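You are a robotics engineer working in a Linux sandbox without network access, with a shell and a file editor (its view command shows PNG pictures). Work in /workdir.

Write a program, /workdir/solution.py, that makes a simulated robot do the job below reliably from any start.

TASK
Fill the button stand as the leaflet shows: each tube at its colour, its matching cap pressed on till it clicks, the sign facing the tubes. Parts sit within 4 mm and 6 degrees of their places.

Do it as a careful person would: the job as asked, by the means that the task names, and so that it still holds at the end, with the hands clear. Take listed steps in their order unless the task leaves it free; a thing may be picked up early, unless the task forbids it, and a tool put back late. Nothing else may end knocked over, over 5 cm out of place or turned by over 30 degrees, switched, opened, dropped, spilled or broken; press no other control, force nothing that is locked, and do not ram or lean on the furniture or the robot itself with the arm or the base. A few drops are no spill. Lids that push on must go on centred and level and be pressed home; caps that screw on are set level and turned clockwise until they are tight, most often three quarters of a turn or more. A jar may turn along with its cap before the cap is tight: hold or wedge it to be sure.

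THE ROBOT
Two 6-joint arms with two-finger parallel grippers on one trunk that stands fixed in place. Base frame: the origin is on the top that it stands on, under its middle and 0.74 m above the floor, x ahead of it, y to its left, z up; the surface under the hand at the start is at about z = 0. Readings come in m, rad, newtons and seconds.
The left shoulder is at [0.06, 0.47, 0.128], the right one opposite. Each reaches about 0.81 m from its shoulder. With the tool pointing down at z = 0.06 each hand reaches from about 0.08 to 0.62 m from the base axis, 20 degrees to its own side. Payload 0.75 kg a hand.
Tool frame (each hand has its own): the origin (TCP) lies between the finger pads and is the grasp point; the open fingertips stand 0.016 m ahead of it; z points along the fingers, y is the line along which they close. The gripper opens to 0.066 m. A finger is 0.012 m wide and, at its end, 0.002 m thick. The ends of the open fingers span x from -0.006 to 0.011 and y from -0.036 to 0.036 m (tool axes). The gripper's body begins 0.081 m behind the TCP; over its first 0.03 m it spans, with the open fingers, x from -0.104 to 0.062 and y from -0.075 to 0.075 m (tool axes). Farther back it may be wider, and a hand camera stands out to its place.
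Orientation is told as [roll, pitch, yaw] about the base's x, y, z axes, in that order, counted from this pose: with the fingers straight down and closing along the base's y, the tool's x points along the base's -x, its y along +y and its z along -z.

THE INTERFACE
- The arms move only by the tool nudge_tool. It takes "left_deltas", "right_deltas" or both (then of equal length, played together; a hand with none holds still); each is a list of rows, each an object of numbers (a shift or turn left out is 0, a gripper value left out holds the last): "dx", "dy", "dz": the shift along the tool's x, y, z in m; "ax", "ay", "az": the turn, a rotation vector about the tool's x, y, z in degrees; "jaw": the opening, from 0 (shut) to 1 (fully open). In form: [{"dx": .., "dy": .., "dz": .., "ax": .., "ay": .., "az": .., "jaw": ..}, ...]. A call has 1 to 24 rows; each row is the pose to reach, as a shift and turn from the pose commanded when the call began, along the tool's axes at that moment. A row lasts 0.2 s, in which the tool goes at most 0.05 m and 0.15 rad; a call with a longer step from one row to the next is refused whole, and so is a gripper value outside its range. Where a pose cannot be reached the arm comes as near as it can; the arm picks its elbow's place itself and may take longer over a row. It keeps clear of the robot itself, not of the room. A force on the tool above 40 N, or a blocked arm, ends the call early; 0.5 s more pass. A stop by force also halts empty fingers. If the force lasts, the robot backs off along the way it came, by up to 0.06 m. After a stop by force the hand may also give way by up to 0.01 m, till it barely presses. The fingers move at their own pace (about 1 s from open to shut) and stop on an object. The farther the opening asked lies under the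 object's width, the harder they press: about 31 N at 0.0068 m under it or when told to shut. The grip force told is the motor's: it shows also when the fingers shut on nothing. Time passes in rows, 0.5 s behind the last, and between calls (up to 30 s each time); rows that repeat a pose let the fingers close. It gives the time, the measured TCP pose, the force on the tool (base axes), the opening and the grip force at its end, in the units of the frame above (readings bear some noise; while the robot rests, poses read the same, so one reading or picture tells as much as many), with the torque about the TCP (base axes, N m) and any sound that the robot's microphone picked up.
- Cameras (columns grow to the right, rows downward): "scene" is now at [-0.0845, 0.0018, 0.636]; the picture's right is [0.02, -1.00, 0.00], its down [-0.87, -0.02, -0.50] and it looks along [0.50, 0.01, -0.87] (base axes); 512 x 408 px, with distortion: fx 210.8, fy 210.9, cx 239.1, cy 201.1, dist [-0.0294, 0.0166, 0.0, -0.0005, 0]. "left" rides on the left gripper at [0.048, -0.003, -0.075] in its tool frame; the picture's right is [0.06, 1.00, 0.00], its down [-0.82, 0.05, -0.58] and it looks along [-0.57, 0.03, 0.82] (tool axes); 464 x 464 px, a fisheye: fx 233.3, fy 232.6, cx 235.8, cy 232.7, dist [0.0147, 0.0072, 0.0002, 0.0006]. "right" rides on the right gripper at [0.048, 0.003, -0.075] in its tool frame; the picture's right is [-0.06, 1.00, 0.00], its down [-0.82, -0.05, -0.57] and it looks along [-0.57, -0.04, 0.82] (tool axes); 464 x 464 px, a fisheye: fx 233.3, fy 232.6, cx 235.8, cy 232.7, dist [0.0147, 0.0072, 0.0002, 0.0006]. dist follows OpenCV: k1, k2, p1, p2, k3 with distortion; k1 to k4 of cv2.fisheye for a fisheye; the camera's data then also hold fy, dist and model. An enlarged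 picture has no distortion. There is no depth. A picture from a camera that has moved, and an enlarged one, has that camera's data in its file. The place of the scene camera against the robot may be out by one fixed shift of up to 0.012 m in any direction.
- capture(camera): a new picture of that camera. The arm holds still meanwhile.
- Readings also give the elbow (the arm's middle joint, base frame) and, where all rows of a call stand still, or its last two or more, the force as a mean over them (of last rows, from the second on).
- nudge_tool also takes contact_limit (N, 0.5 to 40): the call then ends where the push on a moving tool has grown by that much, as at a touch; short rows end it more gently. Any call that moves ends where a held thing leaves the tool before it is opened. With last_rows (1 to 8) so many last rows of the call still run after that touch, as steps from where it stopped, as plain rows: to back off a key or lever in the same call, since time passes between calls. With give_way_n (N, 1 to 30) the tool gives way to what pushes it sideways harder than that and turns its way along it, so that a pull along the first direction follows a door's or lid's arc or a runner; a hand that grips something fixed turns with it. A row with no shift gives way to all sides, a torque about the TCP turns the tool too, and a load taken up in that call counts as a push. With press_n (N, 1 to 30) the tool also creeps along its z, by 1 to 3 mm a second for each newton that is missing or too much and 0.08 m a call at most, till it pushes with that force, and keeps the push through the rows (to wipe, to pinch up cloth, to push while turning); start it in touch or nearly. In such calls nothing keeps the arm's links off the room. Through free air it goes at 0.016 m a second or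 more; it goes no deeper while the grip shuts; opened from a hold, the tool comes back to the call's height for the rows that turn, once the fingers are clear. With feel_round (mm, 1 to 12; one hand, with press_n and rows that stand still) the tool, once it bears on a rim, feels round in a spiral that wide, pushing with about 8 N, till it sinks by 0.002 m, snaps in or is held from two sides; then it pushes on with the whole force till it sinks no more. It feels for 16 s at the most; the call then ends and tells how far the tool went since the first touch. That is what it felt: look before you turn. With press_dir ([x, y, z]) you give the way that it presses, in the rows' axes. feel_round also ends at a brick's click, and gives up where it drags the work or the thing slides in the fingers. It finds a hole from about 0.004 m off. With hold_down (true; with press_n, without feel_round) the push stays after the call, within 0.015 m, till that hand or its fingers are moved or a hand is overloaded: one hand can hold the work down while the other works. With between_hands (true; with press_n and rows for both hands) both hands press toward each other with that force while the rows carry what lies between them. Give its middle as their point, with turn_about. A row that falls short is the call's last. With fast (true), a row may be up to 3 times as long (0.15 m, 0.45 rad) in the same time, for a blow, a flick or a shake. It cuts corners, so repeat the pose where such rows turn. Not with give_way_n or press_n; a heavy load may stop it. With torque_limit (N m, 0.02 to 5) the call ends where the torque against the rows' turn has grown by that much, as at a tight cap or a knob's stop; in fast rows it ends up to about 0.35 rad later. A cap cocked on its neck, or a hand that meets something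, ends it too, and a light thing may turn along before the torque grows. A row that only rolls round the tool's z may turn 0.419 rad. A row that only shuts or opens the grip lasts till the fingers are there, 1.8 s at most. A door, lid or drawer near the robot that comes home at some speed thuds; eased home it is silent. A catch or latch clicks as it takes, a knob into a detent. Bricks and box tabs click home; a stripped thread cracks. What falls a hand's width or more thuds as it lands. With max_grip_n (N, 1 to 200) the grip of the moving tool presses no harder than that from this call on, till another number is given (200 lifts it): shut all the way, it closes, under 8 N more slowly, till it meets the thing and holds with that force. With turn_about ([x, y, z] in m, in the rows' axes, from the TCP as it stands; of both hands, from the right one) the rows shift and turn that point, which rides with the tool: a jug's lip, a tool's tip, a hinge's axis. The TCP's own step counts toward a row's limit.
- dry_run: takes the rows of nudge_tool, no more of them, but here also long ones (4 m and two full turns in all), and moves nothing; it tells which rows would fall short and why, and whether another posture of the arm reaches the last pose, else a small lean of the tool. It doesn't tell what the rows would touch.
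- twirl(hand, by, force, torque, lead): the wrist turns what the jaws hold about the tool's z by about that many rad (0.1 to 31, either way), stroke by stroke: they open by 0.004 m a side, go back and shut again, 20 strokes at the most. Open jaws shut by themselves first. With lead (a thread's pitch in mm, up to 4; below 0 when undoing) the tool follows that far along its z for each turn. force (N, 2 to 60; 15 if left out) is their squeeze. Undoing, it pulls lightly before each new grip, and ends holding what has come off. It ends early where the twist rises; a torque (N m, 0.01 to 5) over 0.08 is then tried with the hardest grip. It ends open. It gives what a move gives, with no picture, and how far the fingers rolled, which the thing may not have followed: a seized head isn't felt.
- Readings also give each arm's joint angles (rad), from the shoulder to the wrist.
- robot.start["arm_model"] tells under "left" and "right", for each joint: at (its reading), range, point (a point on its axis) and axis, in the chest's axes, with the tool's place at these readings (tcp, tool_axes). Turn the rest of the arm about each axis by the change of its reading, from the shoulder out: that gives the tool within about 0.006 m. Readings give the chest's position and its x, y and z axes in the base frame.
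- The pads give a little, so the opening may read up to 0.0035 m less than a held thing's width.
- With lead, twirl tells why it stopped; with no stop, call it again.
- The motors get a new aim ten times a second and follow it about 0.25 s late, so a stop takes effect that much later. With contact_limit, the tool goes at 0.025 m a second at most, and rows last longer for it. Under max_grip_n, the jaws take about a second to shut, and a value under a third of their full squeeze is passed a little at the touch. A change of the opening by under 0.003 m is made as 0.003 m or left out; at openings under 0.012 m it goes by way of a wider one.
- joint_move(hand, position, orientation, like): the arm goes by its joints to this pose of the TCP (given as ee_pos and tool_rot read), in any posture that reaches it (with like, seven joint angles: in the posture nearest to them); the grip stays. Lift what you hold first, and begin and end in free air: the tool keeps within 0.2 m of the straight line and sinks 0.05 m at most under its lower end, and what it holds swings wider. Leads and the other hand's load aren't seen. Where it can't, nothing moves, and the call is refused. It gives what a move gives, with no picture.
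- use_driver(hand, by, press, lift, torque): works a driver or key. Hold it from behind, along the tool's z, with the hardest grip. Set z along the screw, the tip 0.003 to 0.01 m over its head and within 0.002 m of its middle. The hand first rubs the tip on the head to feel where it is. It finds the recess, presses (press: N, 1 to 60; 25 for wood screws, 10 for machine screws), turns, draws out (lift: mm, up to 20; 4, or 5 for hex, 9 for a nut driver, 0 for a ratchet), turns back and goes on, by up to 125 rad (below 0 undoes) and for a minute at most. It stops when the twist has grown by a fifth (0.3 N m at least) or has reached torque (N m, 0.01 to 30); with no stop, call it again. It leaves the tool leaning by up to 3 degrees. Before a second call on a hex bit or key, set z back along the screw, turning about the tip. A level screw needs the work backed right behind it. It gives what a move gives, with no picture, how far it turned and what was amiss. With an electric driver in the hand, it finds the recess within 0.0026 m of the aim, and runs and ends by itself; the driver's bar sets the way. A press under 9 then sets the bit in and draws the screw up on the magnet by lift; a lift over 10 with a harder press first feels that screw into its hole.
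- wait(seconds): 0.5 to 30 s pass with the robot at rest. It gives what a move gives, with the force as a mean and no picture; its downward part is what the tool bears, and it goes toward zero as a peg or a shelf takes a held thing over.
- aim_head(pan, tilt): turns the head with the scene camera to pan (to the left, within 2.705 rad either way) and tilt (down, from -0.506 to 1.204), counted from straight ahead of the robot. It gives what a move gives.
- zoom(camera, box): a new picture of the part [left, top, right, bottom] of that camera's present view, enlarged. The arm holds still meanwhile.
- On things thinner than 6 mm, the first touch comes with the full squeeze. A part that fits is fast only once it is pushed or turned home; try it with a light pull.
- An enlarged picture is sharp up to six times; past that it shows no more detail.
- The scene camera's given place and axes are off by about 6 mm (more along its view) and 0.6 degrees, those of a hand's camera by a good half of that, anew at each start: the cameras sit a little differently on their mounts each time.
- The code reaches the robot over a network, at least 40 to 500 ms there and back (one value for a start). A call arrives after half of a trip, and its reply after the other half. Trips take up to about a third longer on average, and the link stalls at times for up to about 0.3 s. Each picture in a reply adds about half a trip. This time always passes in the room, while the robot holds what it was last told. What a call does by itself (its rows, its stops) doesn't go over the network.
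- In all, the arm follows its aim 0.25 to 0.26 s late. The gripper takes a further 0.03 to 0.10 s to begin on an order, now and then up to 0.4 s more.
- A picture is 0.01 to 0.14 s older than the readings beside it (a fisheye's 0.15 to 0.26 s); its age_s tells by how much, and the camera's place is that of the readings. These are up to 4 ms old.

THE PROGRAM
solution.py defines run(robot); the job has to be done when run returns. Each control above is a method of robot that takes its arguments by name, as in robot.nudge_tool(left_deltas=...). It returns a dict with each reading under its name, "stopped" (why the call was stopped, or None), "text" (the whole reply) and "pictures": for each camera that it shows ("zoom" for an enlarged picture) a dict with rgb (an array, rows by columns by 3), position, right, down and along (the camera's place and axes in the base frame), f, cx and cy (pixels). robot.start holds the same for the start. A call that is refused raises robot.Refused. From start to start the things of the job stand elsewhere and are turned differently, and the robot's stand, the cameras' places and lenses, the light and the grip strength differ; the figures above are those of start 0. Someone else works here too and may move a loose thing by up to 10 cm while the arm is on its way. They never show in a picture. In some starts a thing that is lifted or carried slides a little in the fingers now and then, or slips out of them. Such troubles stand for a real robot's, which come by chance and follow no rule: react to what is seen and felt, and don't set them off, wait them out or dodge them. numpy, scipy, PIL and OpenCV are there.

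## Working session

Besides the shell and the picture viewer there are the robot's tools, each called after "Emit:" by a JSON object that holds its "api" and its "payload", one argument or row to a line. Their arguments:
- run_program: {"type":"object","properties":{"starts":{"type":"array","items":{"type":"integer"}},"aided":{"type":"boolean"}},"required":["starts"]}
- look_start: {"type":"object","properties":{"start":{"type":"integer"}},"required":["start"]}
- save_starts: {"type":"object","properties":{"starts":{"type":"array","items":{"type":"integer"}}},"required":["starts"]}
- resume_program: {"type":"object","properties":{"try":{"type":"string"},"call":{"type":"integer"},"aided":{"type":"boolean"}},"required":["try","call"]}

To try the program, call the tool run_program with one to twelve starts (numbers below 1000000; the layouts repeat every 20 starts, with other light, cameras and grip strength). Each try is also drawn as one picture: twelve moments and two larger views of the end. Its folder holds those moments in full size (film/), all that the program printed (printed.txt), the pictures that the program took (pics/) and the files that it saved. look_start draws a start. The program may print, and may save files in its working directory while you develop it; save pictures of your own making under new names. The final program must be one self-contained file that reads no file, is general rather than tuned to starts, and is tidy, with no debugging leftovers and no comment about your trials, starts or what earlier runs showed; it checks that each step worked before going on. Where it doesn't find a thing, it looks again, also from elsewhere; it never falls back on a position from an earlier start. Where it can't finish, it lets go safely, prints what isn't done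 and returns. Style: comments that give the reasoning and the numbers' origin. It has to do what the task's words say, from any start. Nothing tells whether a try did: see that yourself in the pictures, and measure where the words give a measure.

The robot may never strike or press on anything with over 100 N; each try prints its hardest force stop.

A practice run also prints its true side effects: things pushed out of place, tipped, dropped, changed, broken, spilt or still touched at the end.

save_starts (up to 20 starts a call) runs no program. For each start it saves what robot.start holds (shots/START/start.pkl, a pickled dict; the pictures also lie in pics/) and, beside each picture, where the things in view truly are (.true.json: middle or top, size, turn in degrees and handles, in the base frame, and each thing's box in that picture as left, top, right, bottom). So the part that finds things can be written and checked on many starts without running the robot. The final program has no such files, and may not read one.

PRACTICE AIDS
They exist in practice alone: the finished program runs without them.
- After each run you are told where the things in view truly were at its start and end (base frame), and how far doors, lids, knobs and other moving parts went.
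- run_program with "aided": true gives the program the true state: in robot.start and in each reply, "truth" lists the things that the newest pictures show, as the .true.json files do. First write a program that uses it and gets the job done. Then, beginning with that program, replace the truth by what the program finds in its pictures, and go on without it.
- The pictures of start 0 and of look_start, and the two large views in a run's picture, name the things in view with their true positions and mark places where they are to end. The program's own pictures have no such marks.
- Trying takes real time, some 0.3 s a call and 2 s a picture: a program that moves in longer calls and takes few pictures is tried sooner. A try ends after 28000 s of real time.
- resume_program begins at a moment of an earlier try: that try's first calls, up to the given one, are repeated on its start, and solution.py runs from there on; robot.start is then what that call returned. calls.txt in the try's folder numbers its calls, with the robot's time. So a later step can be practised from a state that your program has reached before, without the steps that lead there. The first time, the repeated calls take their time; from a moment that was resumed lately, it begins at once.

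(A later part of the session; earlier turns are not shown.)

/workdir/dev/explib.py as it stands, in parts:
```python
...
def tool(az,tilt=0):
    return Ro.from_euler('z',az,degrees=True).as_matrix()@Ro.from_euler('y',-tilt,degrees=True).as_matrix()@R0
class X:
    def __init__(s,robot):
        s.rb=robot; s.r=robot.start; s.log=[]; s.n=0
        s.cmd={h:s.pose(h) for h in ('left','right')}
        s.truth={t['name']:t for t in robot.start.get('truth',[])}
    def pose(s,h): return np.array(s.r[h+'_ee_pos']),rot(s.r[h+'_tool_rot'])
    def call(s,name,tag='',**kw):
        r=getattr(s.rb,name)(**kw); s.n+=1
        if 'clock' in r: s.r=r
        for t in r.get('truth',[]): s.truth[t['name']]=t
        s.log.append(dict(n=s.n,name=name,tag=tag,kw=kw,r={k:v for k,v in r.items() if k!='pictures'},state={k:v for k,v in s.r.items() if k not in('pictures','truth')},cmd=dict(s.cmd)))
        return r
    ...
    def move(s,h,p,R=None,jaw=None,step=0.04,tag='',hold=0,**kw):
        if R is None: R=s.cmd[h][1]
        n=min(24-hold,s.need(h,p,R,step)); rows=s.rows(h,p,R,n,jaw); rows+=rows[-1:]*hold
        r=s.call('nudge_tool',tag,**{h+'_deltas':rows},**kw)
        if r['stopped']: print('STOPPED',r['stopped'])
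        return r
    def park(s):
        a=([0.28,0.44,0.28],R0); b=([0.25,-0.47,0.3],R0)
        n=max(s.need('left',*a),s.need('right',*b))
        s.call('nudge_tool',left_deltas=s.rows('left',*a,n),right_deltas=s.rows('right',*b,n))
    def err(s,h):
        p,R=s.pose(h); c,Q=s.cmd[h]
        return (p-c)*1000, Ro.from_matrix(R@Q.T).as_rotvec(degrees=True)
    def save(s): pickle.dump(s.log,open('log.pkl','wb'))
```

View /workdir/view/a.png

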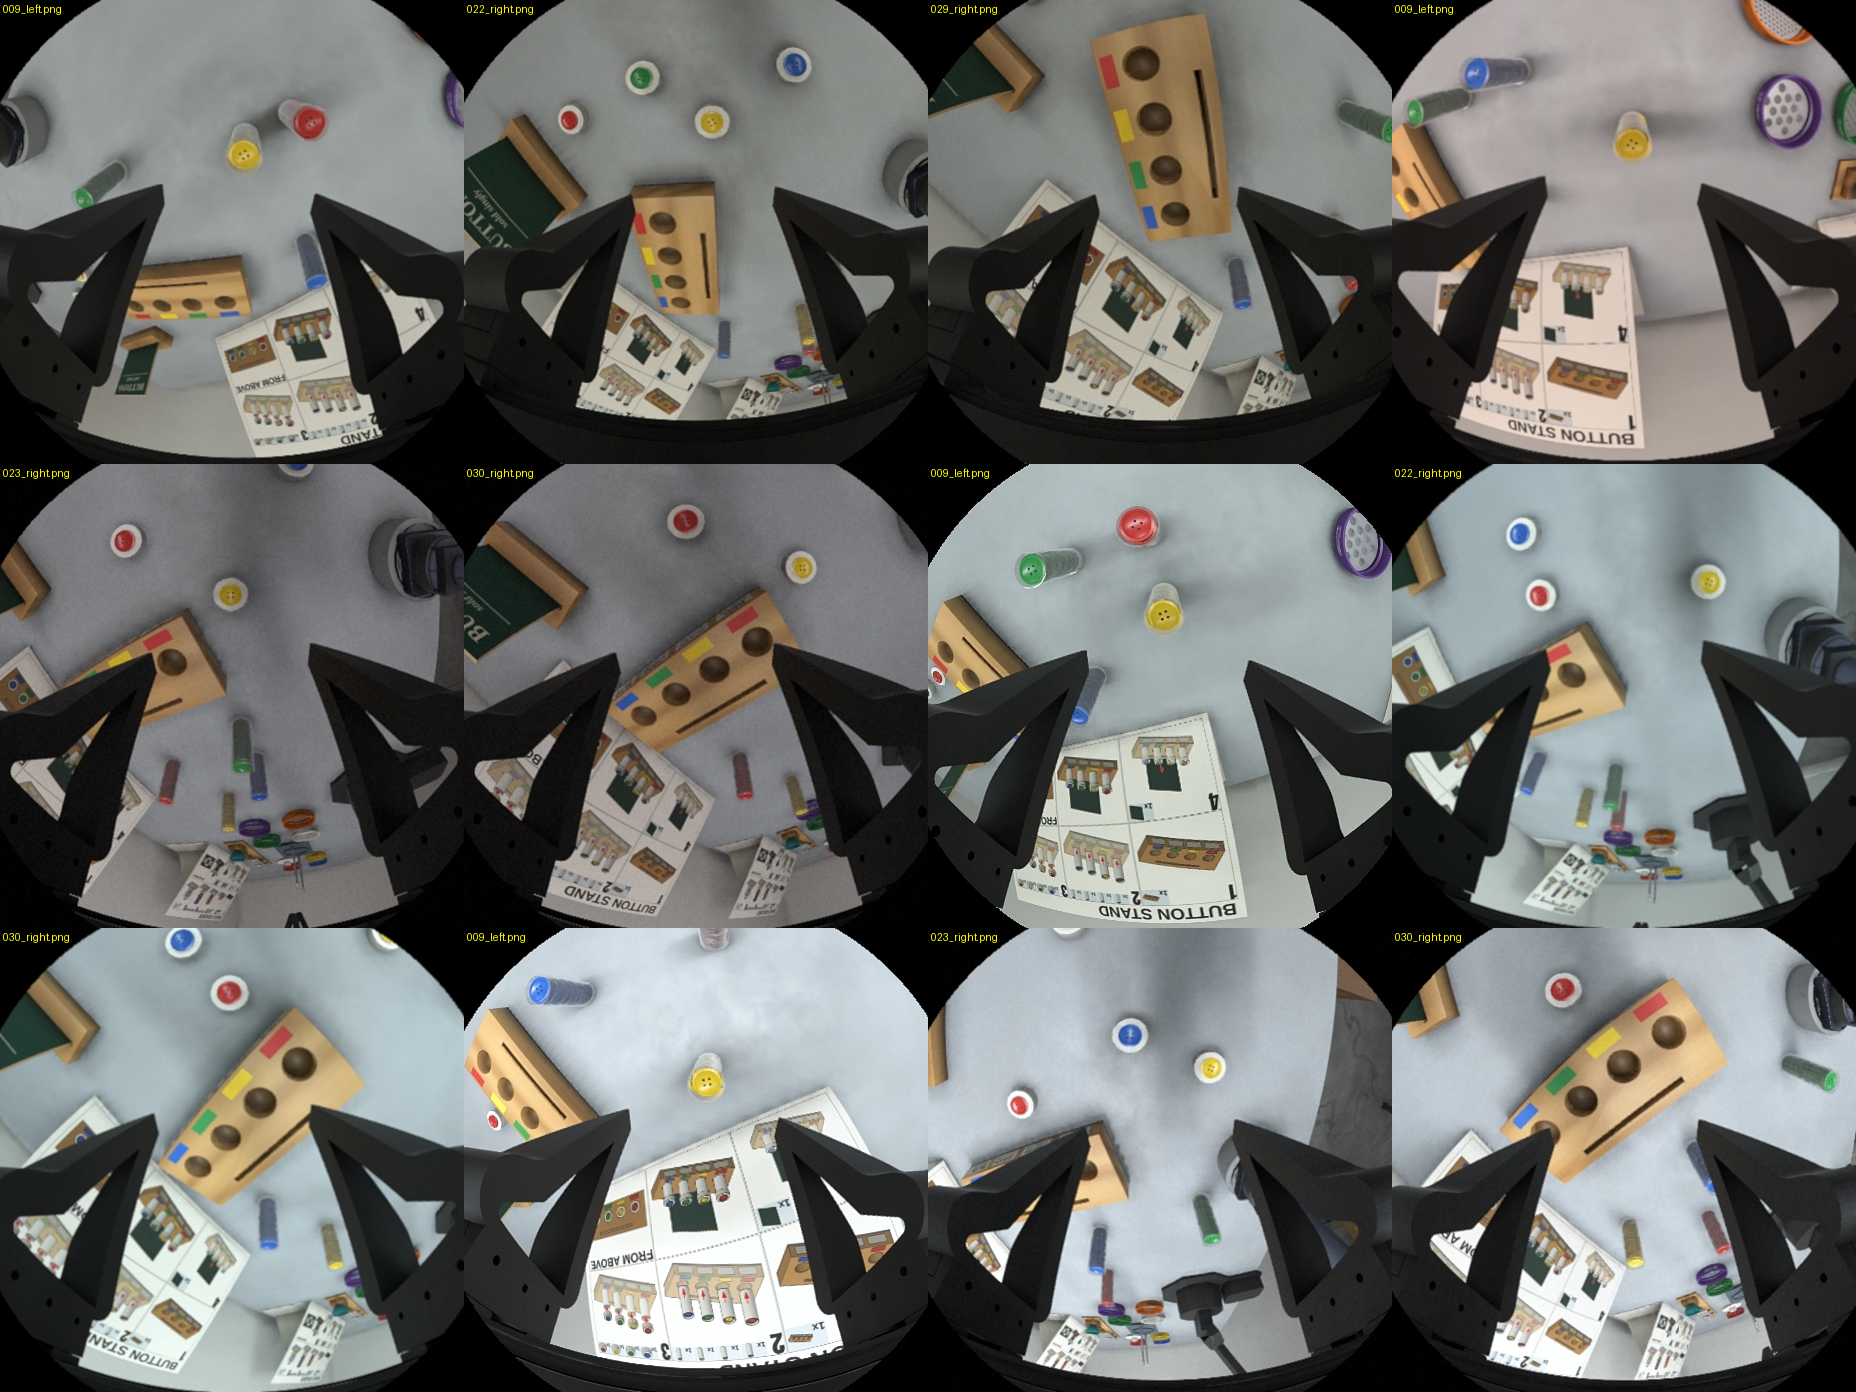

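```bash
cd /workdir; mkdir -p src; cat > src/p1_base.py <<'EOF'
import cv2
import numpy as np
from scipy.ndimage import map_coordinates
from scipy.spatial.transform import Rotation

COLOURS = ("red", "yellow", "green", "blue")
X, Y, Z = np.eye(3)


def unit(v):
    return v / np.maximum(np.linalg.norm(v, axis=-1, keepdims=True), 1e-12)


def turn(axis, angle):
    return Rotation.from_rotvec(np.asarray(axis, float) * angle).as_matrix()


def pose(position=(0, 0, 0), axes=None):
    T = np.eye(4)
    T[:3, 3] = position
    if axes is not None:
        T[:3, :3] = axes
    return T


def twist(v):
    """The pose given by a shift v[:3] and a rotation vector v[3:]."""
    return pose(v[:3], Rotation.from_rotvec(v[3:]).as_matrix())


def untwist(T):
    return np.r_[T[:3, 3], Rotation.from_matrix(T[:3, :3]).as_rotvec()]


inv = np.linalg.inv


def apply(T, points):
    return np.asarray(points, float) @ T[:3, :3].T + T[:3, 3]


class Picture:
    """A camera picture with its lens model; T is the camera's pose in the base frame."""

    def __init__(self, data, white=None):
        axes = np.array([data["right"], data["down"], data["along"]], float).T
        self.T = pose(data["position"], Rotation.from_matrix(axes).as_matrix())
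        self.f = np.array([data["f"], data.get("fy", data["f"])])
        self.c = np.array([data["cx"], data["cy"]])
        self.fisheye = data.get("model") == "fisheye"
        self.k = np.array(data.get("dist", np.zeros(5)), float)
        raw = np.asarray(data["rgb"], np.float32)
        self.size = np.array(raw.shape[1::-1])
        self.white = self.table_colour(raw) if white is None else white
        self.rgb = cv2.GaussianBlur(raw / self.white.astype(np.float32), (0, 0), 0.7)

    @staticmethod
    def table_colour(raw):
        px = raw[::3, ::3].reshape(-1, 3)
        top = px.max(1)
        grey = px[(top > 60) & (top - px.min(1) < 0.22 * top)]
        return np.median(grey, axis=0) if len(grey) > 200 else np.full(3, 140.0)

    def pixels(self, q):
        """Where points given in the camera's own frame show in the picture."""
        k = self.k
        if self.fisheye:
            r = np.maximum(np.hypot(q[..., 0], q[..., 1]), 1e-9)
            t = np.arctan2(r, q[..., 2])
            bent = t * (1 + k[0] * t**2 + k[1] * t**4 + k[2] * t**6 + k[3] * t**8)
            return q[..., :2] * (bent / r)[..., None] * self.f + self.c
        depth = np.maximum(q[..., 2], 1e-4)
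        x, y = q[..., 0] / depth, q[..., 1] / depth
        r2 = x * x + y * y
        gain = 1 + k[0] * r2 + k[1] * r2**2 + k[4] * r2**3
        return np.stack([x * gain + 2 * k[2] * x * y + k[3] * (r2 + 2 * x * x),
                         y * gain + 2 * k[3] * x * y + k[2] * (r2 + 2 * y * y)], -1) * self.f + self.c

    def rays(self, uv):
        """Unit rays through pixels, in the camera's own frame (the lens model, inverted by iteration)."""
        uv = np.asarray(uv, float)
        p = (uv - self.c) / self.f
        for _ in range(8):
            if self.fisheye:
                t = np.maximum(np.linalg.norm(p, axis=-1, keepdims=True), 1e-9)
                ray = np.concatenate([p / t * np.sin(t), np.cos(t)], -1)
            else:
                ray = unit(np.concatenate([p, np.ones_like(p[..., :1])], -1))
            p = p + (uv - self.pixels(ray)) / self.f
        return ray

    def project(self, points):
        return self.pixels(apply(inv(self.T), points))

    def on_plane(self, uv, z):
        d = self.rays(uv) @ self.T[:3, :3].T
        return self.T[:3, 3] + d * ((z - self.T[2, 3]) / np.minimum(d[..., 2:], -1e-3))

    def shows(self, uv, margin=2):
        return np.all((uv >= margin) & (uv <= self.size - 1 - margin), axis=-1)

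    def sample(self, uv):
        at = [uv[..., 1], uv[..., 0]]
        return np.stack([map_coordinates(self.rgb[..., c], at, order=1, mode="nearest") for c in range(3)], -1)
EOF
cat > dev/common.py <<'EOF'
import sys,glob,json,pickle,os
sys.path.insert(0,'/workdir/dev')
import numpy as np, cv2
np.set_printoptions(precision=3,suppress=True,linewidth=200)
def load(f):
    p=json.load(open(f[:-4]+'.json')); p['rgb']=cv2.imread(f)[...,::-1].copy(); return p
def source(*names):
    return ''.join(open(f).read()+'\n' for f in sorted(glob.glob('/workdir/src/p*.py')) if not names or os.path.basename(f)[1] in names)
def picfiles(d): return [f for f in sorted(glob.glob(d+'/pics/*.png')) if not os.path.basename(f).startswith('000')]
def shots(d):
    log=pickle.load(open(d+'/log.pkl','rb'))
    L=[l for l in log if l['name'] in('capture','zoom')]
    fs=picfiles(d); assert len(fs)==len(L),(len(fs),len(L))
    return log,list(zip(fs,L))
EOF
cat > dev/m2.py <<'EOF'
from common import *
exec(source('1'))
def hsv(c): 
    return cv2.cvtColor(np.float32(c)[None,None],cv2.COLOR_RGB2HSV)[0,0]
rows={}
for s in range(10):
    log,sh=shots(f'runs/005_start{s}')
    T={t['name']:t for t in log[2]['r']['truth']}
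    full=Picture(load(sh[0][0])); 
    for k in (1,2):
        p=Picture(load(sh[k][0]))
        t=T['button stand']; S=pose(np.array(t['centre'])+[0,0,.02],turn(Z,np.radians(t['yaw'])))
        for c in COLOURS:
            n=c+(' button tube' if k==1 else ' button cap')
            uv=p.project(np.array(T[n]['centre'][:2]+[0.083 if k==1 else 0.019]))
            u,v=uv.astype(int); w=p.rgb[max(v-12,0):v+12,max(u-12,0):u+12].reshape(-1,3)
            ch=w.max(1)-w.min(1); w=w[ch>np.percentile(ch,85)]
            rows.setdefault(n,[]).append(np.median(w,0))
    p=Picture(load(sh[3][0]))
    hs=cv2.cvtColor(p.rgb,cv2.COLOR_RGB2HSV)
    for c,(a,b) in zip(COLOURS+('wood',),((340,380),(46,70),(100,160),(200,250),(20,42))):
        h=hs[...,0]; m=(((h>a)&(h<b))|(h+360<b))&(hs[...,1]>0.35)&(hs[...,2]>0.5)
        rows.setdefault('mark '+c,[]).append(np.median(p.rgb[m],0))
    print(s,full.white,p.white)
for n,v in rows.items():
    v=np.array(v); H=np.array([hsv(c) for c in v]); H[:,0]=(H[:,0]+60)%360-60
    print(n,v.mean(0),v.std(0),'hsv',H.min(0),H.max(0))
EOF
python3 dev/m2.py
```

```text
0 [154. 154. 146.] [159. 161. 158.]
1 [170. 175. 179.] [181. 189. 196.]
2 [142. 148. 145.] [143. 150. 149.]
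3 [130. 132. 129.] [132. 135. 134.]
4 [169. 165. 151.] [176. 174. 163.]
5 [152. 166. 167.] [158. 174. 177.]
6 [149. 150. 145.] [155. 158. 155.]
7 [179. 184. 181.] [182. 190. 189.]
8 [158. 157. 148.] [164. 165. 159.]
9 [160. 163. 159.] [167. 172. 170.]
red button tube [1.126 0.374 0.347] [0.07  0.065 0.07 ] hsv [1.614 0.415 0.943] [2.49  0.734 1.197]
yellow button tube [1.337 1.147 0.35 ] [0.134 0.109 0.067] hsv [43.942  0.479  0.943] [52.018  0.808  1.414]
green button tube [0.404 0.842 0.481] [0.066 0.015 0.046] hsv [124.473   0.267   0.819] [131.981   0.56    0.867]
blue button tube [0.367 0.604 1.07 ] [0.043 0.019 0.025] hsv [218.539   0.517   1.013] [225.193   0.696   1.095]
red button cap [1.17  0.358 0.329] [0.04  0.025 0.027] hsv [1.6   0.697 1.091] [2.672 0.74  1.227]
yellow button cap [1.46  1.229 0.334] [0.041 0.033 0.028] hsv [46.932  0.75   1.397] [49.227  0.794  1.533]
green button cap [0.35  0.788 0.433] [0.012 0.027 0.017] hsv [129.537   0.544   0.739] [132.898   0.574   0.835]
blue button cap [0.331 0.566 1.039] [0.018 0.022 0.035] hsv [219.008   0.669   0.991] [220.941   0.696   1.095]
mark red [1.228 0.439 0.409] [0.032 0.025 0.026] hsv [1.964 0.641 1.18 ] [2.427 0.708 1.307]
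mark yellow [1.464 1.268 0.383] [0.04  0.025 0.054] hsv [46.848  0.656  1.397] [52.487  0.796  1.531]
mark green [0.438 0.928 0.525] [0.021 0.011 0.018] hsv [129.743   0.482   0.907] [131.325   0.55    0.945]
mark blue [0.4   0.663 1.163] [0.029 0.022 0.014] hsv [218.502   0.593   1.138] [220.443   0.686   1.193]
mark wood [1.217 0.948 0.639] [0.028 0.029 0.032] hsv [31.022  0.442  1.16 ] [32.416  0.5    1.256]
```

```bash
cd /workdir; python3 - <<'EOF'
import re
s=open('src/p1_base.py').read()
s=s.replace('''    """The pose given by a shift v[:3] and a rotation vector v[3:]."""
    return pose(v[:3], Rotation.from_rotvec(v[3:]).as_matrix())
''','''    """The pose(s) given by a shift v[..., :3] and a rotation vector v[..., 3:]."""
    v = np.asarray(v, float)
    T = np.zeros(v.shape[:-1] + (4, 4))
    T[..., :3, :3] = Rotation.from_rotvec(v[..., 3:]).as_matrix()
    T[..., :3, 3] = v[..., :3]
    T[..., 3, 3] = 1
    return T
''')
s=s.replace('''    return np.asarray(points, float) @ T[:3, :3].T + T[:3, 3]
''','''    points = np.asarray(points, float)
    shift = T[..., :3, 3] if points.ndim == 1 else T[..., None, :3, 3]
    return points @ np.swapaxes(T[..., :3, :3], -1, -2) + shift
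''')
s=s.replace('''(0, 0), 0.7)
''','''(0, 0), 0.7)
        self.labels = classify(self.rgb)
''')
s=s.replace('''class Picture:''','''RED, YELLOW, GREEN, BLUE, WOOD, SHADE, BLACK, BOARD, GREY = range(9)
TINT = np.array([[1.23, 0.44, 0.41], [1.46, 1.27, 0.38], [0.44, 0.93, 0.53], [0.40, 0.66, 1.16], [1.22, 0.95, 0.64]])


def classify(rgb):
    h, s, v = np.moveaxis(cv2.cvtColor(rgb, cv2.COLOR_RGB2HSV), -1, 0)
    labels = np.full(h.shape, GREY, np.uint8)
    labels[v < 0.36] = BLACK
    woody = (h > 16) & (h <= 42) & (s > 0.24)
    labels[woody & (v > 0.16)] = SHADE
    labels[woody & (v > 0.72)] = WOOD
    labels[(h > 125) & (h < 190) & (s > 0.25) & (v > 0.1) & (v <= 0.48)] = BOARD
    labels[((h < 13) | (h > 345)) & (s > 0.42) & (v > 0.5)] = RED
    labels[(h > 42) & (h < 68) & (s > 0.45) & (v > 0.7)] = YELLOW
    labels[(h > 105) & (h < 155) & (s > 0.32) & (v > 0.48)] = GREEN
    labels[(h > 205) & (h < 238) & (s > 0.42) & (v > 0.5)] = BLUE
    return labels


class Picture:''')
s+='''
    def label_at(self, uv):
        """The label of each pixel; BLACK, which says nothing, outside the picture."""
        u, v = np.moveaxis(np.clip(np.rint(uv), 0, self.size - 1).astype(int), -1, 0)
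        return np.where(self.shows(uv, 0), self.labels[v, u], BLACK)
'''
open('src/p1_base.py','w').write(s)
EOF
cat > src/p2_fit.py <<'EOF'

def label_set(*labels):
    return np.isin(np.arange(9), labels)


ANY = label_set(*range(9))
LUMA = np.ones(3) / np.sqrt(3)


class Edges:
    """Points on a thing's visible edges, in its own frame.

    Each has the edge's direction, the way out of the face that it bounds, the colour step
    expected across it (inside minus outside), and the labels allowed on its two sides.
    """

    def __init__(self):
        self.parts = []

    def add(self, points, along, outward, step, inside=ANY, outside=ANY):
        n = len(points)
        self.parts.append([np.broadcast_to(a, (n, np.shape(a)[-1]))
                           for a in (points, along, outward, unit(step), inside, outside)])

    def line(self, a, b, outward, spacing, *looks):
        a, b = np.array(a, float), np.array(b, float)
        n = max(2, int(np.linalg.norm(b - a) / spacing))
        self.add(a + (b - a) * ((np.arange(n) + 1.0) / (n + 1))[:, None], unit(b - a), outward, *looks)

    def rectangle(self, centre, half, spacing, *looks):
        for out, along, depth, length in ((X, Y, *half), (-X, Y, *half), (Y, X, *half[::-1]), (-Y, X, *half[::-1])):
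            middle = centre + out * depth
            self.line(middle - along * length, middle + along * length, out, spacing, *looks)

    def arc(self, centre, radius, angles, *looks):
        out = np.stack([np.cos(angles), np.sin(angles), 0 * angles], -1)
        self.add(centre + radius * out, np.cross(Z, out), out, *looks)

    def arrays(self):
        return [np.concatenate(column) for column in zip(*self.parts)]


def around(n):
    return np.arange(n) * 2 * np.pi / n


def match_edges(pic, T, edges, reach, hidden=None):
    points, along, outward, step, inside, outside = edges.arrays()
    q = apply(T, points)
    uv = pic.pixels(q)
    tangent = unit(pic.pixels(apply(T, points + 1e-4 * along)) - uv)
    normal = tangent[:, ::-1] * [1, -1]
    normal *= np.sign(np.sum((pic.pixels(apply(T, points + 1e-4 * outward)) - uv) * normal, 1))[:, None]
    offsets = np.arange(-reach - 1.5, reach + 1.6, 0.5)
    grid = uv[:, None] + offsets[:, None] * normal[:, None]
    profile = np.mean([np.einsum("nkc,nc->nk", pic.sample(grid + s * tangent[:, None]), step)
                       for s in (-1.2, 0, 1.2)], 0)
    drop = profile[:, :-4] - profile[:, 4:]
    offsets, grid = offsets[2:-2], grid[:, 2:-2]
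    rows = np.arange(len(uv))[:, None]
    allowed = (inside[rows, pic.label_at(grid - 2.5 * normal[:, None])]
               & outside[rows, pic.label_at(grid + 2.5 * normal[:, None])])
    peak = np.zeros_like(allowed)
    peak[:, 1:-1] = (drop[:, 1:-1] >= drop[:, :-2]) & (drop[:, 1:-1] > drop[:, 2:])
    merit = np.where(allowed & peak, drop * np.exp(-0.5 * (offsets / reach) ** 2), 0)
    best = np.clip(merit.argmax(1), 1, len(offsets) - 2)
    a, b, c = (drop[rows[:, 0], best + k] for k in (-1, 0, 1))
    shift = offsets[best] + 0.25 * (a - c) / np.minimum(a - 2 * b + c, -1e-6)
    seen = pic.shows(uv, 4) & (q[:, 2] > 0.01)
    if hidden is not None:
        seen &= ~hidden(q)
    found = seen & (merit.max(1) > 0.04)
    return points[found], (uv + shift[:, None] * normal)[found], normal[found], seen.sum()


class Fit:
    """Fits unknowns x (prior: zero, with the given spread) so that models' edges lie on the pictures' edges.

    Each view is (picture, edges_of, place, hidden): place(x) is the model's pose in the camera's frame, edges_of(eye)
    gives the edges that show from the eye's position in the model's frame.
    """

    def __init__(self, views, spread, start=None, reaches=(6, 4, 2.5, 2)):
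        spread = np.asarray(spread, float)
        prior = np.diag(spread**-2.0) if spread.ndim == 1 else inv(spread)
        x = np.zeros(len(prior)) if start is None else np.array(start, float)
        for reach in reaches:
            matches = [match_edges(pic, place(x), edges_of(inv(place(x))[:3, 3]), reach, hidden)
                       for pic, edges_of, place, hidden in views]

            def misses(x):
                return np.concatenate([np.sum((view[0].pixels(apply(view[2](x), points)) - uv) * normal, 1)
                                       for view, (points, uv, normal, _) in zip(views, matches)])

            for scale in (0.6, 0.4, 0.3):
                r = misses(x)
                J = np.stack([(misses(x + 1e-6 * e) - r) / 1e-6 for e in np.eye(len(x))], 1)
                weight = 1 / (1 + (r / (scale * reach)) ** 2) ** 2
                information = J.T @ (J * weight[:, None]) + prior
                x = x - np.linalg.solve(information, J.T @ (weight * r) + prior @ x)
        r = misses(x)
        self.x, self.cov = x, inv(information)
        self.hits = int(np.sum(np.abs(r) < 1))
        self.share = self.hits / max(1, sum(m[3] for m in matches))
        self.rms = float(np.sqrt(np.mean(r[np.abs(r) < 1] ** 2))) if self.hits else 1.0
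        self.matches = matches


def search(merit, cov, rounds=7, n=500):
    """Coarse alignment: draws poses from the prior, then again and again round the best of them."""
    rng = np.random.default_rng(0)
    prior, mean, spread = inv(cov), np.zeros(len(cov)), 2 * cov
    for k in range(rounds):
        x = rng.multivariate_normal(mean, spread, 4 * n if k == 0 else n)
        x[0] = mean
        best = x[np.argsort(0.5 * np.einsum("ni,ij,nj->n", x, prior, x) - merit(x))[:n // 12]]
        mean, spread = best[:8].mean(0), 1.2 * np.cov(best.T)
    return best[0]


# The stand's frame lies in the middle of its top, x along the row of holes, y toward the slot.
STAND_HALF, STAND_TOP = np.array([0.125, 0.055]), 0.040
HOLES = np.array([[x, -0.012, 0] for x in (-0.087, -0.029, 0.029, 0.087)])
HOLE_RADIUS = 0.018
MARKS, MARK_HALF = HOLES * X - 0.043 * Y, np.array([0.017, 0.007])
SLOT, SLOT_HALF = 0.039 * Y, np.array([0.071, 0.0035])


def stand_edges(colours):
    def edges_of(eye):
        edges, wood = Edges(), label_set(WOOD)
        for hole, mark, colour in zip(HOLES, MARKS, colours):
            edges.arc(hole, HOLE_RADIUS, around(32), -LUMA, label_set(SHADE, WOOD), wood)
            edges.rectangle(mark, MARK_HALF, 0.003, TINT[colour] - TINT[WOOD], label_set(colour), wood)
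        edges.rectangle(SLOT, SLOT_HALF, 0.004, -LUMA, label_set(SHADE, BLACK), wood)
        for out, along, depth, length in ((X, Y, *STAND_HALF), (-X, Y, *STAND_HALF),
                                          (Y, X, *STAND_HALF[::-1]), (-Y, X, *STAND_HALF[::-1])):
            if eye @ out < depth - 0.005:
                edges.line(out * depth - along * length, out * depth + along * length, out, 0.005,
                           np.array([1.0, 0, -1]), wood, label_set(GREY))
        return edges
    return edges_of


def stand_merit(pic, T, colours=None):
    """How well the picture's labels agree with the stand at the pose(s) T in the camera's frame."""
    def agree(points, gains):
        table = np.zeros(9)
        table[list(gains)] = list(gains.values())
        return table[pic.label_at(pic.pixels(apply(T, np.reshape(points, (-1, 3)))))].sum(-1)

    cross = np.array([[0, 0, 0], X, -X, Y, -Y])
    wood = [[x, y, 0] for x in np.linspace(-0.116, 0.116, 9) for y in (0.018, 0.05)]
    wood += [[x, y, 0] for x in np.linspace(-0.116, 0.116, 5) for y in (-0.012, -0.046)]
    beyond = [[x, y, 0] for x in np.linspace(-0.11, 0.11, 5) for y in (-0.066, 0.066)]
    beyond += [[x, y, 0] for x in (-0.137, 0.137) for y in (-0.04, 0, 0.04)]
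    merit = agree(wood, {WOOD: 1, SHADE: 0.2, GREY: -1.5}) + agree(beyond, {WOOD: -0.7})
    merit = merit + agree(HOLES[:, None] + 0.011 * cross, {SHADE: 1, WOOD: -0.3, GREY: -0.5})
    merit = merit + agree(SLOT + np.linspace(-0.06, 0.06, 5)[:, None] * X, {SHADE: 0.5, GREY: -0.5})
    for k, mark in enumerate(MARKS):
        gains = dict.fromkeys(range(4) if colours is None else [colours[k]], 2)
        merit = merit + agree(mark + cross * [0.012, 0.004, 0], {**gains, GREY: -0.5})
    return merit
EOF
cat > dev/m3.py <<'EOF'
from common import *
import time
exec(source('1','2'))
R0=np.diag([-1.,1,-1])
def tp(st,h): return pose(st[h+'_ee_pos'],Rotation.from_euler('xyz',st[h+'_tool_rot']).as_matrix()@R0)
def draw(f,pic,fit):
    im=cv2.resize(cv2.imread(f),None,fx=2,fy=2,interpolation=cv2.INTER_CUBIC)
    for p in fit.matches[0][1]: cv2.circle(im,(int(p[0]*2+1),int(p[1]*2+1)),1,(255,0,255),-1)
    return im
out=[]; ims=[]
for d in ['runs/004_start11']+[f'runs/005_start{s}' for s in range(10)]:
    log,sh=shots(d)
    t=[t for t in sh[0][1]['r']['truth'] if t['name']=='button stand'][0]
    S=pose(np.array(t['centre'])+[0,0,.02],turn(Z,np.radians(t['yaw'])))
    for f,l in sh:
        if l['tag']=='button stand':
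            pic=Picture(load(f)); pl=lambda x: inv(pic.T)@S@twist(x)
            sp=np.array([.01,.01,.005,.01,.01,.03])
            x=search(lambda x: stand_merit(pic,pl(x),range(4)),np.diag(sp**2))
            F=Fit([(pic,stand_edges(range(4)),pl,None)],sp,x)
            print(d,'scene',F.x*[1e3,1e3,1e3,57.3,57.3,57.3],F.hits,round(F.share,2),round(F.rms,2))
        if l['tag']!='cal': continue
        h=l['kw']['camera']; pic=Picture(load(f)); T=tp(l['state'],h); M=inv(T)@pic.T
        pl=lambda x: inv(M)@inv(twist(x))@inv(T)@S
        sp=np.array([.008,.008,.008,.06,.06,.06])
        t0=time.time()
        x=search(lambda x: stand_merit(pic,pl(x),range(4)),np.diag(sp**2))
        F=Fit([(pic,stand_edges(range(4)),pl,None)],sp,x)
        sc=np.array([1e3,1e3,1e3,57.3,57.3,57.3]); sd=np.sqrt(np.diag(F.cov))*sc
        if F.hits>100:
            out.append(dict(d=d,h=h,x=F.x,cov=F.cov,T=T,M=M,q=l['state'][h+'_joint angles'],cmd=l['cmd'][h],F=l['state'][h+'_contact_force'],S=S))
            if d[-2:] in('11','t0','t1'): print(' ',h,(F.x*sc).round(1),'sd',sd.round(1),F.hits,round(F.share,2),round(F.rms,2),np.array(l['state'][h+'_joint angles']).round(2))
pickle.dump(out,open('dev/cal.pkl','wb')); print(len(out),time.time()-t0)
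EOF
python3 dev/m3.py
```

```text
  left [-3.4 -0.5  5.3 -0.5 -1.5  2.3] sd [1.  0.6 0.4 0.2 0.3 0.1] 402 0.97 0.3 [1.07 0.86 0.   0.27 0.   2.01 1.07]
  left [-4.4 -1.2  5.  -1.3 -0.4  1.6] sd [0.9 1.  0.4 0.4 0.3 0.1] 375 0.8 0.32 [ 1.07  0.85  0.    0.34 -0.    1.96  0.04]
  left [-7.  -2.4  0.8 -1.2 -0.3  2.7] sd [0.4 0.5 0.4 0.3 0.2 0.1] 320 0.77 0.31 [ 1.05  0.58  0.    1.02 -0.    1.56  0.01]
  left [-3.7  0.6  5.8 -0.3  0.8  1.8] sd [0.3 0.6 0.4 0.3 0.2 0.1] 362 0.82 0.35 [ 1.05  0.58  0.    1.02 -0.    1.56 -1.04]
  left [-2.2 -1.1  5.5 -0.6 -0.   3.8] sd [0.3 0.3 0.3 0.2 0.2 0.1] 314 0.8 0.31 [ 1.06  0.27  0.    1.6  -0.01  0.76  0.01]
  left [-7.3  2.6  7.9 -1.2 -1.5  2.4] sd [0.6 0.9 1.5 0.2 0.3 0.2] 342 0.87 0.23 [ 1.23  0.3   0.    1.24 -0.01  1.59  0.18]
  left [-4.8 -2.4  3.6 -0.2  0.6  2.5] sd [1.4 2.4 1.  0.8 0.5 0.1] 230 0.52 0.27 [ 0.91  0.41  0.    1.09 -0.01  1.65 -0.14]
  left [-4.8 -0.9  5.1 -0.  -1.5  3.4] sd [0.9 0.8 0.5 0.3 0.3 0.1] 401 0.98 0.31 [ 1.05  0.58  0.    0.8  -0.    1.76  1.57]
  left [-2.2 -1.5  5.1  1.1 -1.1  2.9] sd [1.4 1.9 0.5 0.6 0.5 0.1] 319 0.98 0.37 [ 1.05  0.59  0.    0.78 -0.    1.78  2.78]
  left [-4.3  0.1  4.7 -1.3 -0.4  2.1] sd [0.4 0.5 0.4 0.3 0.2 0.1] 305 0.73 0.29 [ 1.05  0.58  0.    1.02 -0.    1.56  0.01]
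runs/005_start0 scene [-3.508 -4.609 10.721  0.07  -0.475  0.453] 356 0.9 0.51
  left [ 0.9 -1.   1.   2.7 -0.4 -5.9] sd [1.9 3.5 3.8 0.4 0.5 0.5] 198 0.5 0.37 [ 0.91 -0.12  0.    1.8   0.    1.46  0.  ]
  left [ 3.8 -0.2 -0.8  2.5  0.6 -5.6] sd [1.1 2.3 1.6 0.3 0.4 0.3] 277 0.67 0.35 [ 1.26  0.24  0.    1.35 -0.    1.54  0.48]
  left [ 1.4 -0.9 -4.4  1.4 -1.3 -6. ] sd [2.  3.6 3.4 0.9 0.7 0.4] 126 0.32 0.43 [ 0.6   0.22  0.    1.41  0.15  1.31 -0.61]
  left [ 2.6 -0.8  0.   2.5 -0.5 -5.3] sd [1.2 1.5 1.3 0.4 0.5 0.3] 314 0.75 0.47 [ 1.03  0.53  0.    0.89 -0.    1.72 -0.  ]
  left [ 0.6  0.3 -0.5  1.8  1.7 -5.8] sd [1.  0.9 0.3 0.3 0.3 0.1] 368 0.88 0.48 [ 1.1   0.58  0.    0.85 -0.25  1.47  0.77]
  right [-4.4  4.7 -5.9  4.4 -3.   1.2] sd [0.7 1.5 2.  0.5 0.3 0.2] 326 0.83 0.35 [ 1.04 -0.13  0.    1.82 -0.    1.46  0.01]
  right [-2.6 -0.5 -5.   5.6 -0.4  1.3] sd [0.7 1.6 1.3 0.5 0.2 0.1] 392 0.88 0.3 [ 0.79 -0.28  0.    1.96 -0.    1.45 -0.52]
  right [-4.4 11.8 -7.   0.8 -5.  -0.1] sd [1.8 2.4 5.  0.5 0.4 0.4] 193 0.49 0.33 [ 1.49 -0.43  0.    2.1  -0.17  1.25  0.68]
  right [-3.3  7.1 -4.   4.6 -3.2  2.6] sd [0.7 1.5 0.4 0.5 0.2 0.1] 446 0.96 0.38 [0.94 0.58 0.   0.8  0.   1.76 0.  ]
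  right [-3.8  1.3 -0.   5.2  1.   0.9] sd [0.8 1.1 0.3 0.4 0.3 0.1] 362 0.96 0.35 [ 0.85  0.45  0.    1.09  0.25  1.37 -0.8 ]
runs/005_start1 scene [-1.491 -6.164  8.741 -0.442 -0.079  0.859] 359 0.91 0.44
  left [-0.7  5.8 -2.9 -1.4  1.1 -3.3] sd [2.  1.3 2.  0.3 0.3 0.3] 182 0.46 0.34 [ 0.56 -0.16  0.    1.84  0.    1.46  0.  ]
  left [-0.6  4.9 -5.8 -1.8 -0.  -3.4] sd [0.7 1.  1.8 0.3 0.3 0.2] 261 0.66 0.36 [ 1.14 -0.15  0.    1.84 -0.01  1.45  0.52]
  left [ 3.3  3.6 -3.4 -0.4  1.8 -3.1] sd [1.3 1.3 1.1 0.3 0.3 0.2] 248 0.6 0.33 [ 0.59 -0.07  0.    1.76  0.16  1.24 -0.63]
  left [ 1.   1.8 -5.2 -1.8  1.1 -3.8] sd [1.1 1.  0.3 0.3 0.4 0.1] 435 0.93 0.36 [ 1.09  0.41  0.    1.09 -0.01  1.64 -0.  ]
  left [-1.2 -1.3 -5.6 -2.  -0.5 -3.2] sd [0.7 1.5 0.4 0.5 0.2 0.2] 354 0.98 0.44 [ 1.2   0.24  0.    1.4  -0.27  1.27  0.85]
  right [-4.8  2.6  2.9 -0.8 -0.8 -1.8] sd [2.9 4.4 3.8 0.5 0.5 0.7] 137 0.35 0.36 [ 1.45 -0.26  0.    1.96 -0.01  1.45  0.01]
  right [-5.4  3.4  3.4 -0.2 -0.9 -1.4] sd [1.2 2.9 1.9 0.3 0.4 0.4] 254 0.61 0.32 [ 1.   -0.16  0.    1.78 -0.    1.52 -0.51]
  right [-4.8  2.9  4.2 -0.5 -0.8 -1.1] sd [1.1 1.1 0.6 0.3 0.4 0.2] 320 0.77 0.46 [ 1.17  0.58  0.    0.8  -0.    1.76  0.01]
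  right [-6.5  0.2  3.7  0.  -0.9 -1.3] sd [0.9 0.7 0.3 0.2 0.3 0.1] 365 0.89 0.4 [ 1.09  0.58  0.    0.86  0.24  1.47 -0.77]
runs/005_start2 scene [-14.11    1.849   3.729  -0.177   0.391   0.397] 370 0.94 0.32
runs/005_start3 scene [-3.361 -1.721 -5.463  0.134  0.377  0.591] 436 0.98 0.39
runs/005_start4 scene [-8.09   1.794  6.08  -0.074 -0.287  0.262] 369 0.94 0.55
runs/005_start5 scene [-3.849 -9.289  3.782 -0.477  0.224 -0.262] 358 0.91 0.46
runs/005_start6 scene [-8.892 -3.941 14.931  0.194  0.281  0.636] 353 0.9 0.39
runs/005_start7 scene [-6.335 -6.191  4.456 -0.18  -0.035 -0.254] 377 0.96 0.5
runs/005_start8 scene [-16.654  -1.33   14.031   0.159   0.299   1.068] 383 0.97 0.29
runs/005_start9 scene [ 8.646 12.639  5.7    0.317 -0.623 -0.041] 354 0.9 0.51
102 0.06654238700866699
```

```bash
cd /workdir; cat > dev/kin.py <<'EOF'
UPPER,BEND,FORE,HAND=0.306,0.1974,0.300,0.1997
def shoulder(h): return np.array([0.06,0.47 if h=='left' else -0.47,0.128])
TZ=np.array([[0,0,1.],[0,1,0],[-1,0,0]])
def fk(h,q,axes=False):
    R=turn(Z,q[0]); p=shoulder(h); A=[(p,Z),(p,R@Y)]
    p=p+R@turn(Y,q[1]+BEND)@Z*UPPER; A.append((p,R@Y))
    R=R@turn(Y,q[1]+q[2]-np.pi/2); p=p+R@X*FORE; A.append((p,R@X))
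    R=R@turn(X,q[3]); A.append((p,R@Y)); R=R@turn(Y,q[4]); A.append((p,R@X)); R=R@turn(X,q[5])
    T=pose(p+R@X*HAND,R@TZ)
    return (T,A) if axes else T
def ik(h,T):
    w=T[:3,3]-HAND*T[:3,2]-shoulder(h); d=np.linalg.norm(w); az=np.arctan2(w[1],w[0])
    a=np.arccos((UPPER**2+d*d-FORE**2)/(2*UPPER*d)); b=np.arccos((FORE**2+d*d-UPPER**2)/(2*FORE*d)); el=np.arcsin(w[2]/d)
    q1=np.pi/2-el-a-BEND; q2=b-el+np.pi/2-q1
    M=(turn(Z,az)@turn(Y,b-el)).T@T[:3,:3]@TZ.T
    r=Rotation.from_matrix(M).as_euler('XYX')
    return np.r_[az,q1,q2,r]
def jac(h,q):
    T,A=fk(h,q,True); R=T[:3,:3]
    return np.array([np.r_[R.T@np.cross(a,T[:3,3]-p),R.T@a] for p,a in A]).T
def reading(h,q):
    s=-1 if h=='left' else 1
    return np.array([s*q[0],q[1],q[3],s*q[4],q[5],s*q[6]])
R0=np.diag([-1.,1,-1])
def tp(st,h): return pose(st[h+'_ee_pos'],Rotation.from_euler('xyz',st[h+'_tool_rot']).as_matrix()@R0)
EOF
cat > dev/m4.py <<'EOF'
from common import *
exec(source('1','2')); exec(open('dev/kin.py').read())
for s in (0,3,6):
  log=pickle.load(open(f'runs/005_start{s}/log.pkl','rb'))
  for h in('left','right'):
    prev=None;prevc=None
    for l in log:
        if l['name']!='nudge_tool' or h+'_deltas' not in l['kw']: continue
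        T=tp(l['state'],h); qm=ik(h,T); C=pose(*l['cmd'][h]); qc=ik(h,C)
        if prevc is not None:
            before=pose(C[:3,3]+(prevc[:3,3]-C[:3,3])*0.1,Rotation.from_rotvec(0.1*Rotation.from_matrix(prevc[:3,:3]@C[:3,:3].T).as_rotvec()).as_matrix()@C[:3,:3])
            print(s,h,'lag',((qm-qc)*1000).round(0),'last move',((qc-ik(h,before))*1000).round(0),'ik-read',((qm-reading(h,l['state'][h+'_joint angles']))*1000).round(0))
        prevc=C
D=pickle.load(open('dev/cal.pkl','rb')); sc=np.array([1e3,1e3,1e3,57.3,57.3,57.3])
for name,sq,sm in (('const',0,[.006]*3+[.06]*3),('joints',.02,[.003]*3+[.007]*3),('both',.01,[.006]*3+[.05]*3),('both2',.004,[.006]*3+[.05]*3),('wrist',np.array([.004,.004,.004,.02,.02,.05]),[.006]*3+[.05]*3)):
    E=[]
    for a in D:
        G=[b for b in D if b['d']==a['d'] and b['h']==a['h'] and b is not a]
        if len(G)<3: continue
        P=np.diag(np.r_[np.ones(6)*sq+1e-9,sm]**-2.); g=np.zeros(12)
        H=lambda b: np.c_[jac(b['h'],ik(b['h'],b['T'])),np.eye(6)]
        for b in G:
            W=np.linalg.inv(b['cov']+np.diag(np.array([.0015]*3+[.01]*3)**2)); P=P+H(b).T@W@H(b); g+=H(b).T@W@b['x']
        if np.sqrt(a['cov'][1,1])<0.002: E.append(a['x']-H(a)@np.linalg.solve(P,g))
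    print(name,np.sqrt(np.mean(np.array(E)**2,0))*sc,len(E))
print('raw',np.sqrt(np.mean([a['x']**2 for a in D],0))*sc)
EOF
python3 dev/m4.py
```

```text
0 left lag [  7. -18.  18.  -4.  -2.  -6.] last move [-50.  56. -33.   0. -23.  41.] ik-read [ 1. -1.  3. -1. -2. -1.]
0 left lag [ -2. -15.  23.   6. -15.  -3.] last move [-26.  44. -63.   0.  19. -40.] ik-read [-0. -1.  3.  1. -2. -2.]
0 left lag [  4. -16.  22.  -4.  -4.   1.] last move [ 65.  28. -36. -32.  -3. 111.] ik-read [ 0. -1.  2.  1. -2. -1.]
0 left lag [ -4. -15.  17.   5.  -4.   1.] last move [-35.  54. -91.   3.  63. -51.] ik-read [-0. -2.  3.  0. -3. -1.]
0 left lag [ 5. -4.  4.  1.  4.  5.] last move [-11.  14. -17.  34. -11. -82.] ik-read [-0. -2.  3.  0. -1. -2.]
0 left lag [ 17.  -2.   9. -16.  -9.  14.] last move [187. -29.  -5.  -5.  69. 155.] ik-read [ 0. -2.  2. -0. -2. -2.]
0 left lag [ 21.  -4.  10. -18.  -6.  20.] last move [0. 0. 0. 0. 0. 0.] ik-read [ 2. -0.  2. -1. -1.  1.]
0 right lag [-9. -0.  3. 11. -1. -6.] last move [0. 0. 0. 0. 0. 0.] ik-read [ 0. -2.  3.  1. -1. -1.]
0 right lag [-1. -9. 14. -2. -5.  8.] last move [ 55.  75. -45.  -0. -31. -50.] ik-read [-0. -3.  4. -0. -3.  1.]
0 right lag [ 6.  2.  2. -1. -7.  6.] last move [-30. -13.  12.   0.   1. -56.] ik-read [-0. -1.  2.  1. -2. -0.]
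0 right lag [  3.  -5.   1. -10.  -1.   5.] last move [ 81.   8.  -2. -38. -12. 136.] ik-read [ 2. -1.  1. -2. -0.  1.]
0 right lag [ 1.  3. -8.  0. 10.  3.] last move [ -25.  150. -249.    2.  125.  -33.] ik-read [-0. -3.  5.  0. -2.  1.]
0 right lag [ 2. 23. -7. -2.  4.  5.] last move [-12.  -5.  15.  36. -23. -90.] ik-read [ 0. -3.  4.  1. -3. -1.]
0 right lag [-16.  -0.  17.  20.  -5.  -8.] last move [-183.  -26.  -17.  -26.   73.  -27.] ik-read [-0. -2.  3. -1. -2.  1.]
3 left lag [  1. -14.  28. -14. -10.  -3.] last move [-11.  41. -19.   0. -22.  19.] ik-read [ 0. -1.  2. -0. -0. -1.]
3 left lag [ -6. -17.  31.   3. -15.  -3.] last move [-55.  28. -34.   0.   6. -45.] ik-read [-1. -2.  2.  1. -3. -2.]
3 left lag [-1. -1. -0. -1. -1. -2.] last move [ 42. -25.  27. -34.  -9. 139.] ik-read [ 0. -2.  3. -1. -3.  2.]
3 left lag [ 2. -1. -1. -2. -1.  7.] last move [ -12.  118. -196.    6.  103.  -48.] ik-read [ 0. -3.  2. -0. -3. -2.]
3 left lag [  4.  16. -12.  -3.   3.   5.] last move [-12.   4.   1.  35. -18. -87.] ik-read [ 1. -3.  5. -1. -2. -1.]
3 left lag [ -1.   1.   5. -13. -15.  -1.] last move [162. -38.   2.  -6.  70. 141.] ik-read [-0. -2.  2.  1. -1. -1.]
3 left lag [  4.  -1.  10. -18. -12.   3.] last move [0. 0. 0. 0. 0. 0.] ik-read [-1. -1.  3. -1. -2. -2.]
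3 right lag [-16.  -7.   1.  17.   4. -10.] last move [0. 0. 0. 0. 0. 0.] ik-read [ 1. -1.  1.  1. -2.  2.]
3 right lag [ 8. -9.  8. -7.  2. 15.] last move [  40.  166. -224.   -0.   58.  -82.] ik-read [ 0. -3.  4. -0. -4.  1.]
3 right lag [ 2. -3.  1.  1. -3.  1.] last move [-80. -50.  48.   0.   2. -81.] ik-read [-0. -2.  2.  1. -1. -0.]
3 right lag [  1.  -7.   8. -11.   3.   2.] last move [ 59.  26. -22. -30. -20. 101.] ik-read [ 1. -3.  3. -1. -2.  2.]
3 right lag [-2. -4. -5. -3. 10. -1.] last move [ -22.  105. -173.    2.   95.  -30.] ik-read [-1. -2.  3. -0. -0.  1.]
3 right lag [ 6. -3. -5. -8.  9. 14.] last move [-11.  14. -17.  34. -11. -82.] ik-read [ 1. -2.  3.  1. -2. -0.]
3 right lag [-15.  -6.  21.  18.  -8.  -8.] last move [-204.  -28.  -16.  -27.   74.  -43.] ik-read [ 1. -2.  0. -1. -1.  1.]
6 left lag [  8. -14.  19. -11.  -6.  -6.] last move [-29.  43. -19.   0. -23.  27.] ik-read [ 1. -2.  2. -1. -1. -1.]
6 left lag [ 7. -9. 14. -4. -7. 10.] last move [-13.  29. -40.  -0.  10. -49.] ik-read [-0. -1.  3. -1. -1. -1.]
6 left lag [  1.   7.  -5.   9.   4. -14.] last move [-16.   0.   3. -24. -16. 124.] ik-read [-1. -2.  3. -1. -0. -1.]
6 left lag [ 6. -4. -1.  0.  9.  8.] last move [  -4.   67. -114.    8.   72.  -54.] ik-read [ 1. -1.  1.  0.  1. -1.]
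6 left lag [  4. -13.  21.  -1.  -5.   8.] last move [-11.  14. -18.  34. -11. -82.] ik-read [-0. -3.  4.  1. -4. -2.]
6 left lag [  5. -11.  11. -11.  -9.   1.] last move [186. -32.  -3.  -5.  69. 155.] ik-read [-2. -2.  3.  1. -2. -2.]
6 left lag [ 13. -14.  15. -19.  -5.   9.] last move [0. 0. 0. 0. 0. 0.] ik-read [-1. -2.  3.  0. -3. -0.]
6 right lag [-11. -15.  24.  12. -13.  -6.] last move [0. 0. 0. 0. 0. 0.] ik-read [ 1. -2.  2. -2. -1.  3.]
6 right lag [  4. -12.  17.  -9.   2.  19.] last move [ 61.  72. -37.   0. -36. -50.] ik-read [ 1. -1.  1.  0.  1.  2.]
6 right lag [ -2. -15.  22.   7.  -8.  -1.] last move [-56.  14. -20.   0.   7. -50.] ik-read [-0. -2.  2. -0. -2.  0.]
6 right lag [ -7.  -7.   5.   1. -12.  -8.] last move [ 81. -26.  27. -39.  -5. 158.] ik-read [-0. -2.  2.  0. -1.  0.]
6 right lag [ 4. -6.  8. -5.  3.  7.] last move [  -2.  148. -243.    8.  119.  -56.] ik-read [-0. -3.  3. -0. -2.  0.]
6 right lag [  3.  18. -10.  -7.   6.   8.] last move [-12.  -0.   8.  36. -20. -89.] ik-read [ 0. -3.  5. -0. -3.  1.]
6 right lag [-16.  -3.  21.  16.  -5. -10.] last move [-179.  -30.  -15.  -26.   75.  -26.] ik-read [-0. -2.  2.  0. -3.  0.]
const [2.715 2.506 2.223 0.988 1.608 0.672] 75
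joints [1.684 1.668 1.541 0.317 0.411 0.316] 75
both [1.953 1.686 1.85  0.574 0.966 0.421] 75
both2 [2.329 2.194 2.174 0.836 1.407 0.578] 75
wrist [2.221 1.773 2.035 0.489 0.74  0.372] 75
raw [4.79  4.524 3.927 2.348 1.798 2.272]
```

```bash
cd /workdir; cat > dev/e3.py <<'EOF'
def run(robot):
    x=XX(robot)
    for h in ('left','right'): x.cmd[h]=(x.cmd[h][0],R0)
    x.park()
    c=np.array(x.truth['button stand']['centre'])
    for h in ('left','right'):
        p=np.r_[c[:2],0.15]; S=shoulder(h); u=unit((p-S)*[1,1,0]); p=p-0.03*u
        az=np.degrees(np.arctan2(u[1],u[0]))
        x.move(h,p+[0,0,.05],tool(az,15)); x.move(h,p,tool(az,15),step=0.01)
        q0=ik(h,pose(p,tool(az,15)))
        if h=='left':
          for j in range(6):
            s=''
            for k in [1,2,3,4,5,6,7,8,6,4,3,2,1,0,-1,-2,-3,-4,-2,-1,0,1,2]:
                q=q0.copy(); q[j]+=0.004*k; T=fk(h,q)
                x.move(h,T[:3,3],T[:3,:3]); qm=ik(h,pose(*x.pose(h)))
                s+=' %d:%.1f'%(4*k,1000*(qm[j]-q0[j]))
                if k in(8,-4) : x.call('capture',camera=h,tag='cal')
            print(j,s)
        side=np.cross(Z,u); c0=p.copy()
        for k in range(6):
            x.move(h,c0+0.015*Z+0.012*side,step=0.01); x.move(h,c0+0.012*Z,step=0.004); x.move(h,c0,step=0.004)
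            e=p-x.pose(h)[0]; print('approach',k,(np.array([e@u,e@side,e[2]])*1000).round(1),x.err(h)[1].round(2)); c0=c0+e
            x.call('capture',camera=h,tag='cal')
        c0=c0-e
        for k in range(1,7):
            x.move(h,c0-0.005*k*Z,step=0.003)
            e=p-0.005*k*Z-x.pose(h)[0]; print('down',k,(np.array([e@u,e@side,e[2]])*1000).round(1),x.err(h)[1].round(2),x.r[h+'_contact_force'])
            x.call('capture',camera=h,tag='cal')
        x.call('wait',seconds=5);e=p-0.005*k*Z-x.pose(h)[0]; print('waited',(np.array([e@u,e@side,e[2]])*1000).round(1))
        x.move(h,p+[0,0,.06]); x.park()
    x.save()
EOF
(sed 's/class X:/class XX:/' dev/explib.py; cat src/p1_base.py dev/kin.py dev/e3.py) > solution.py
```

```text
(no output)
```

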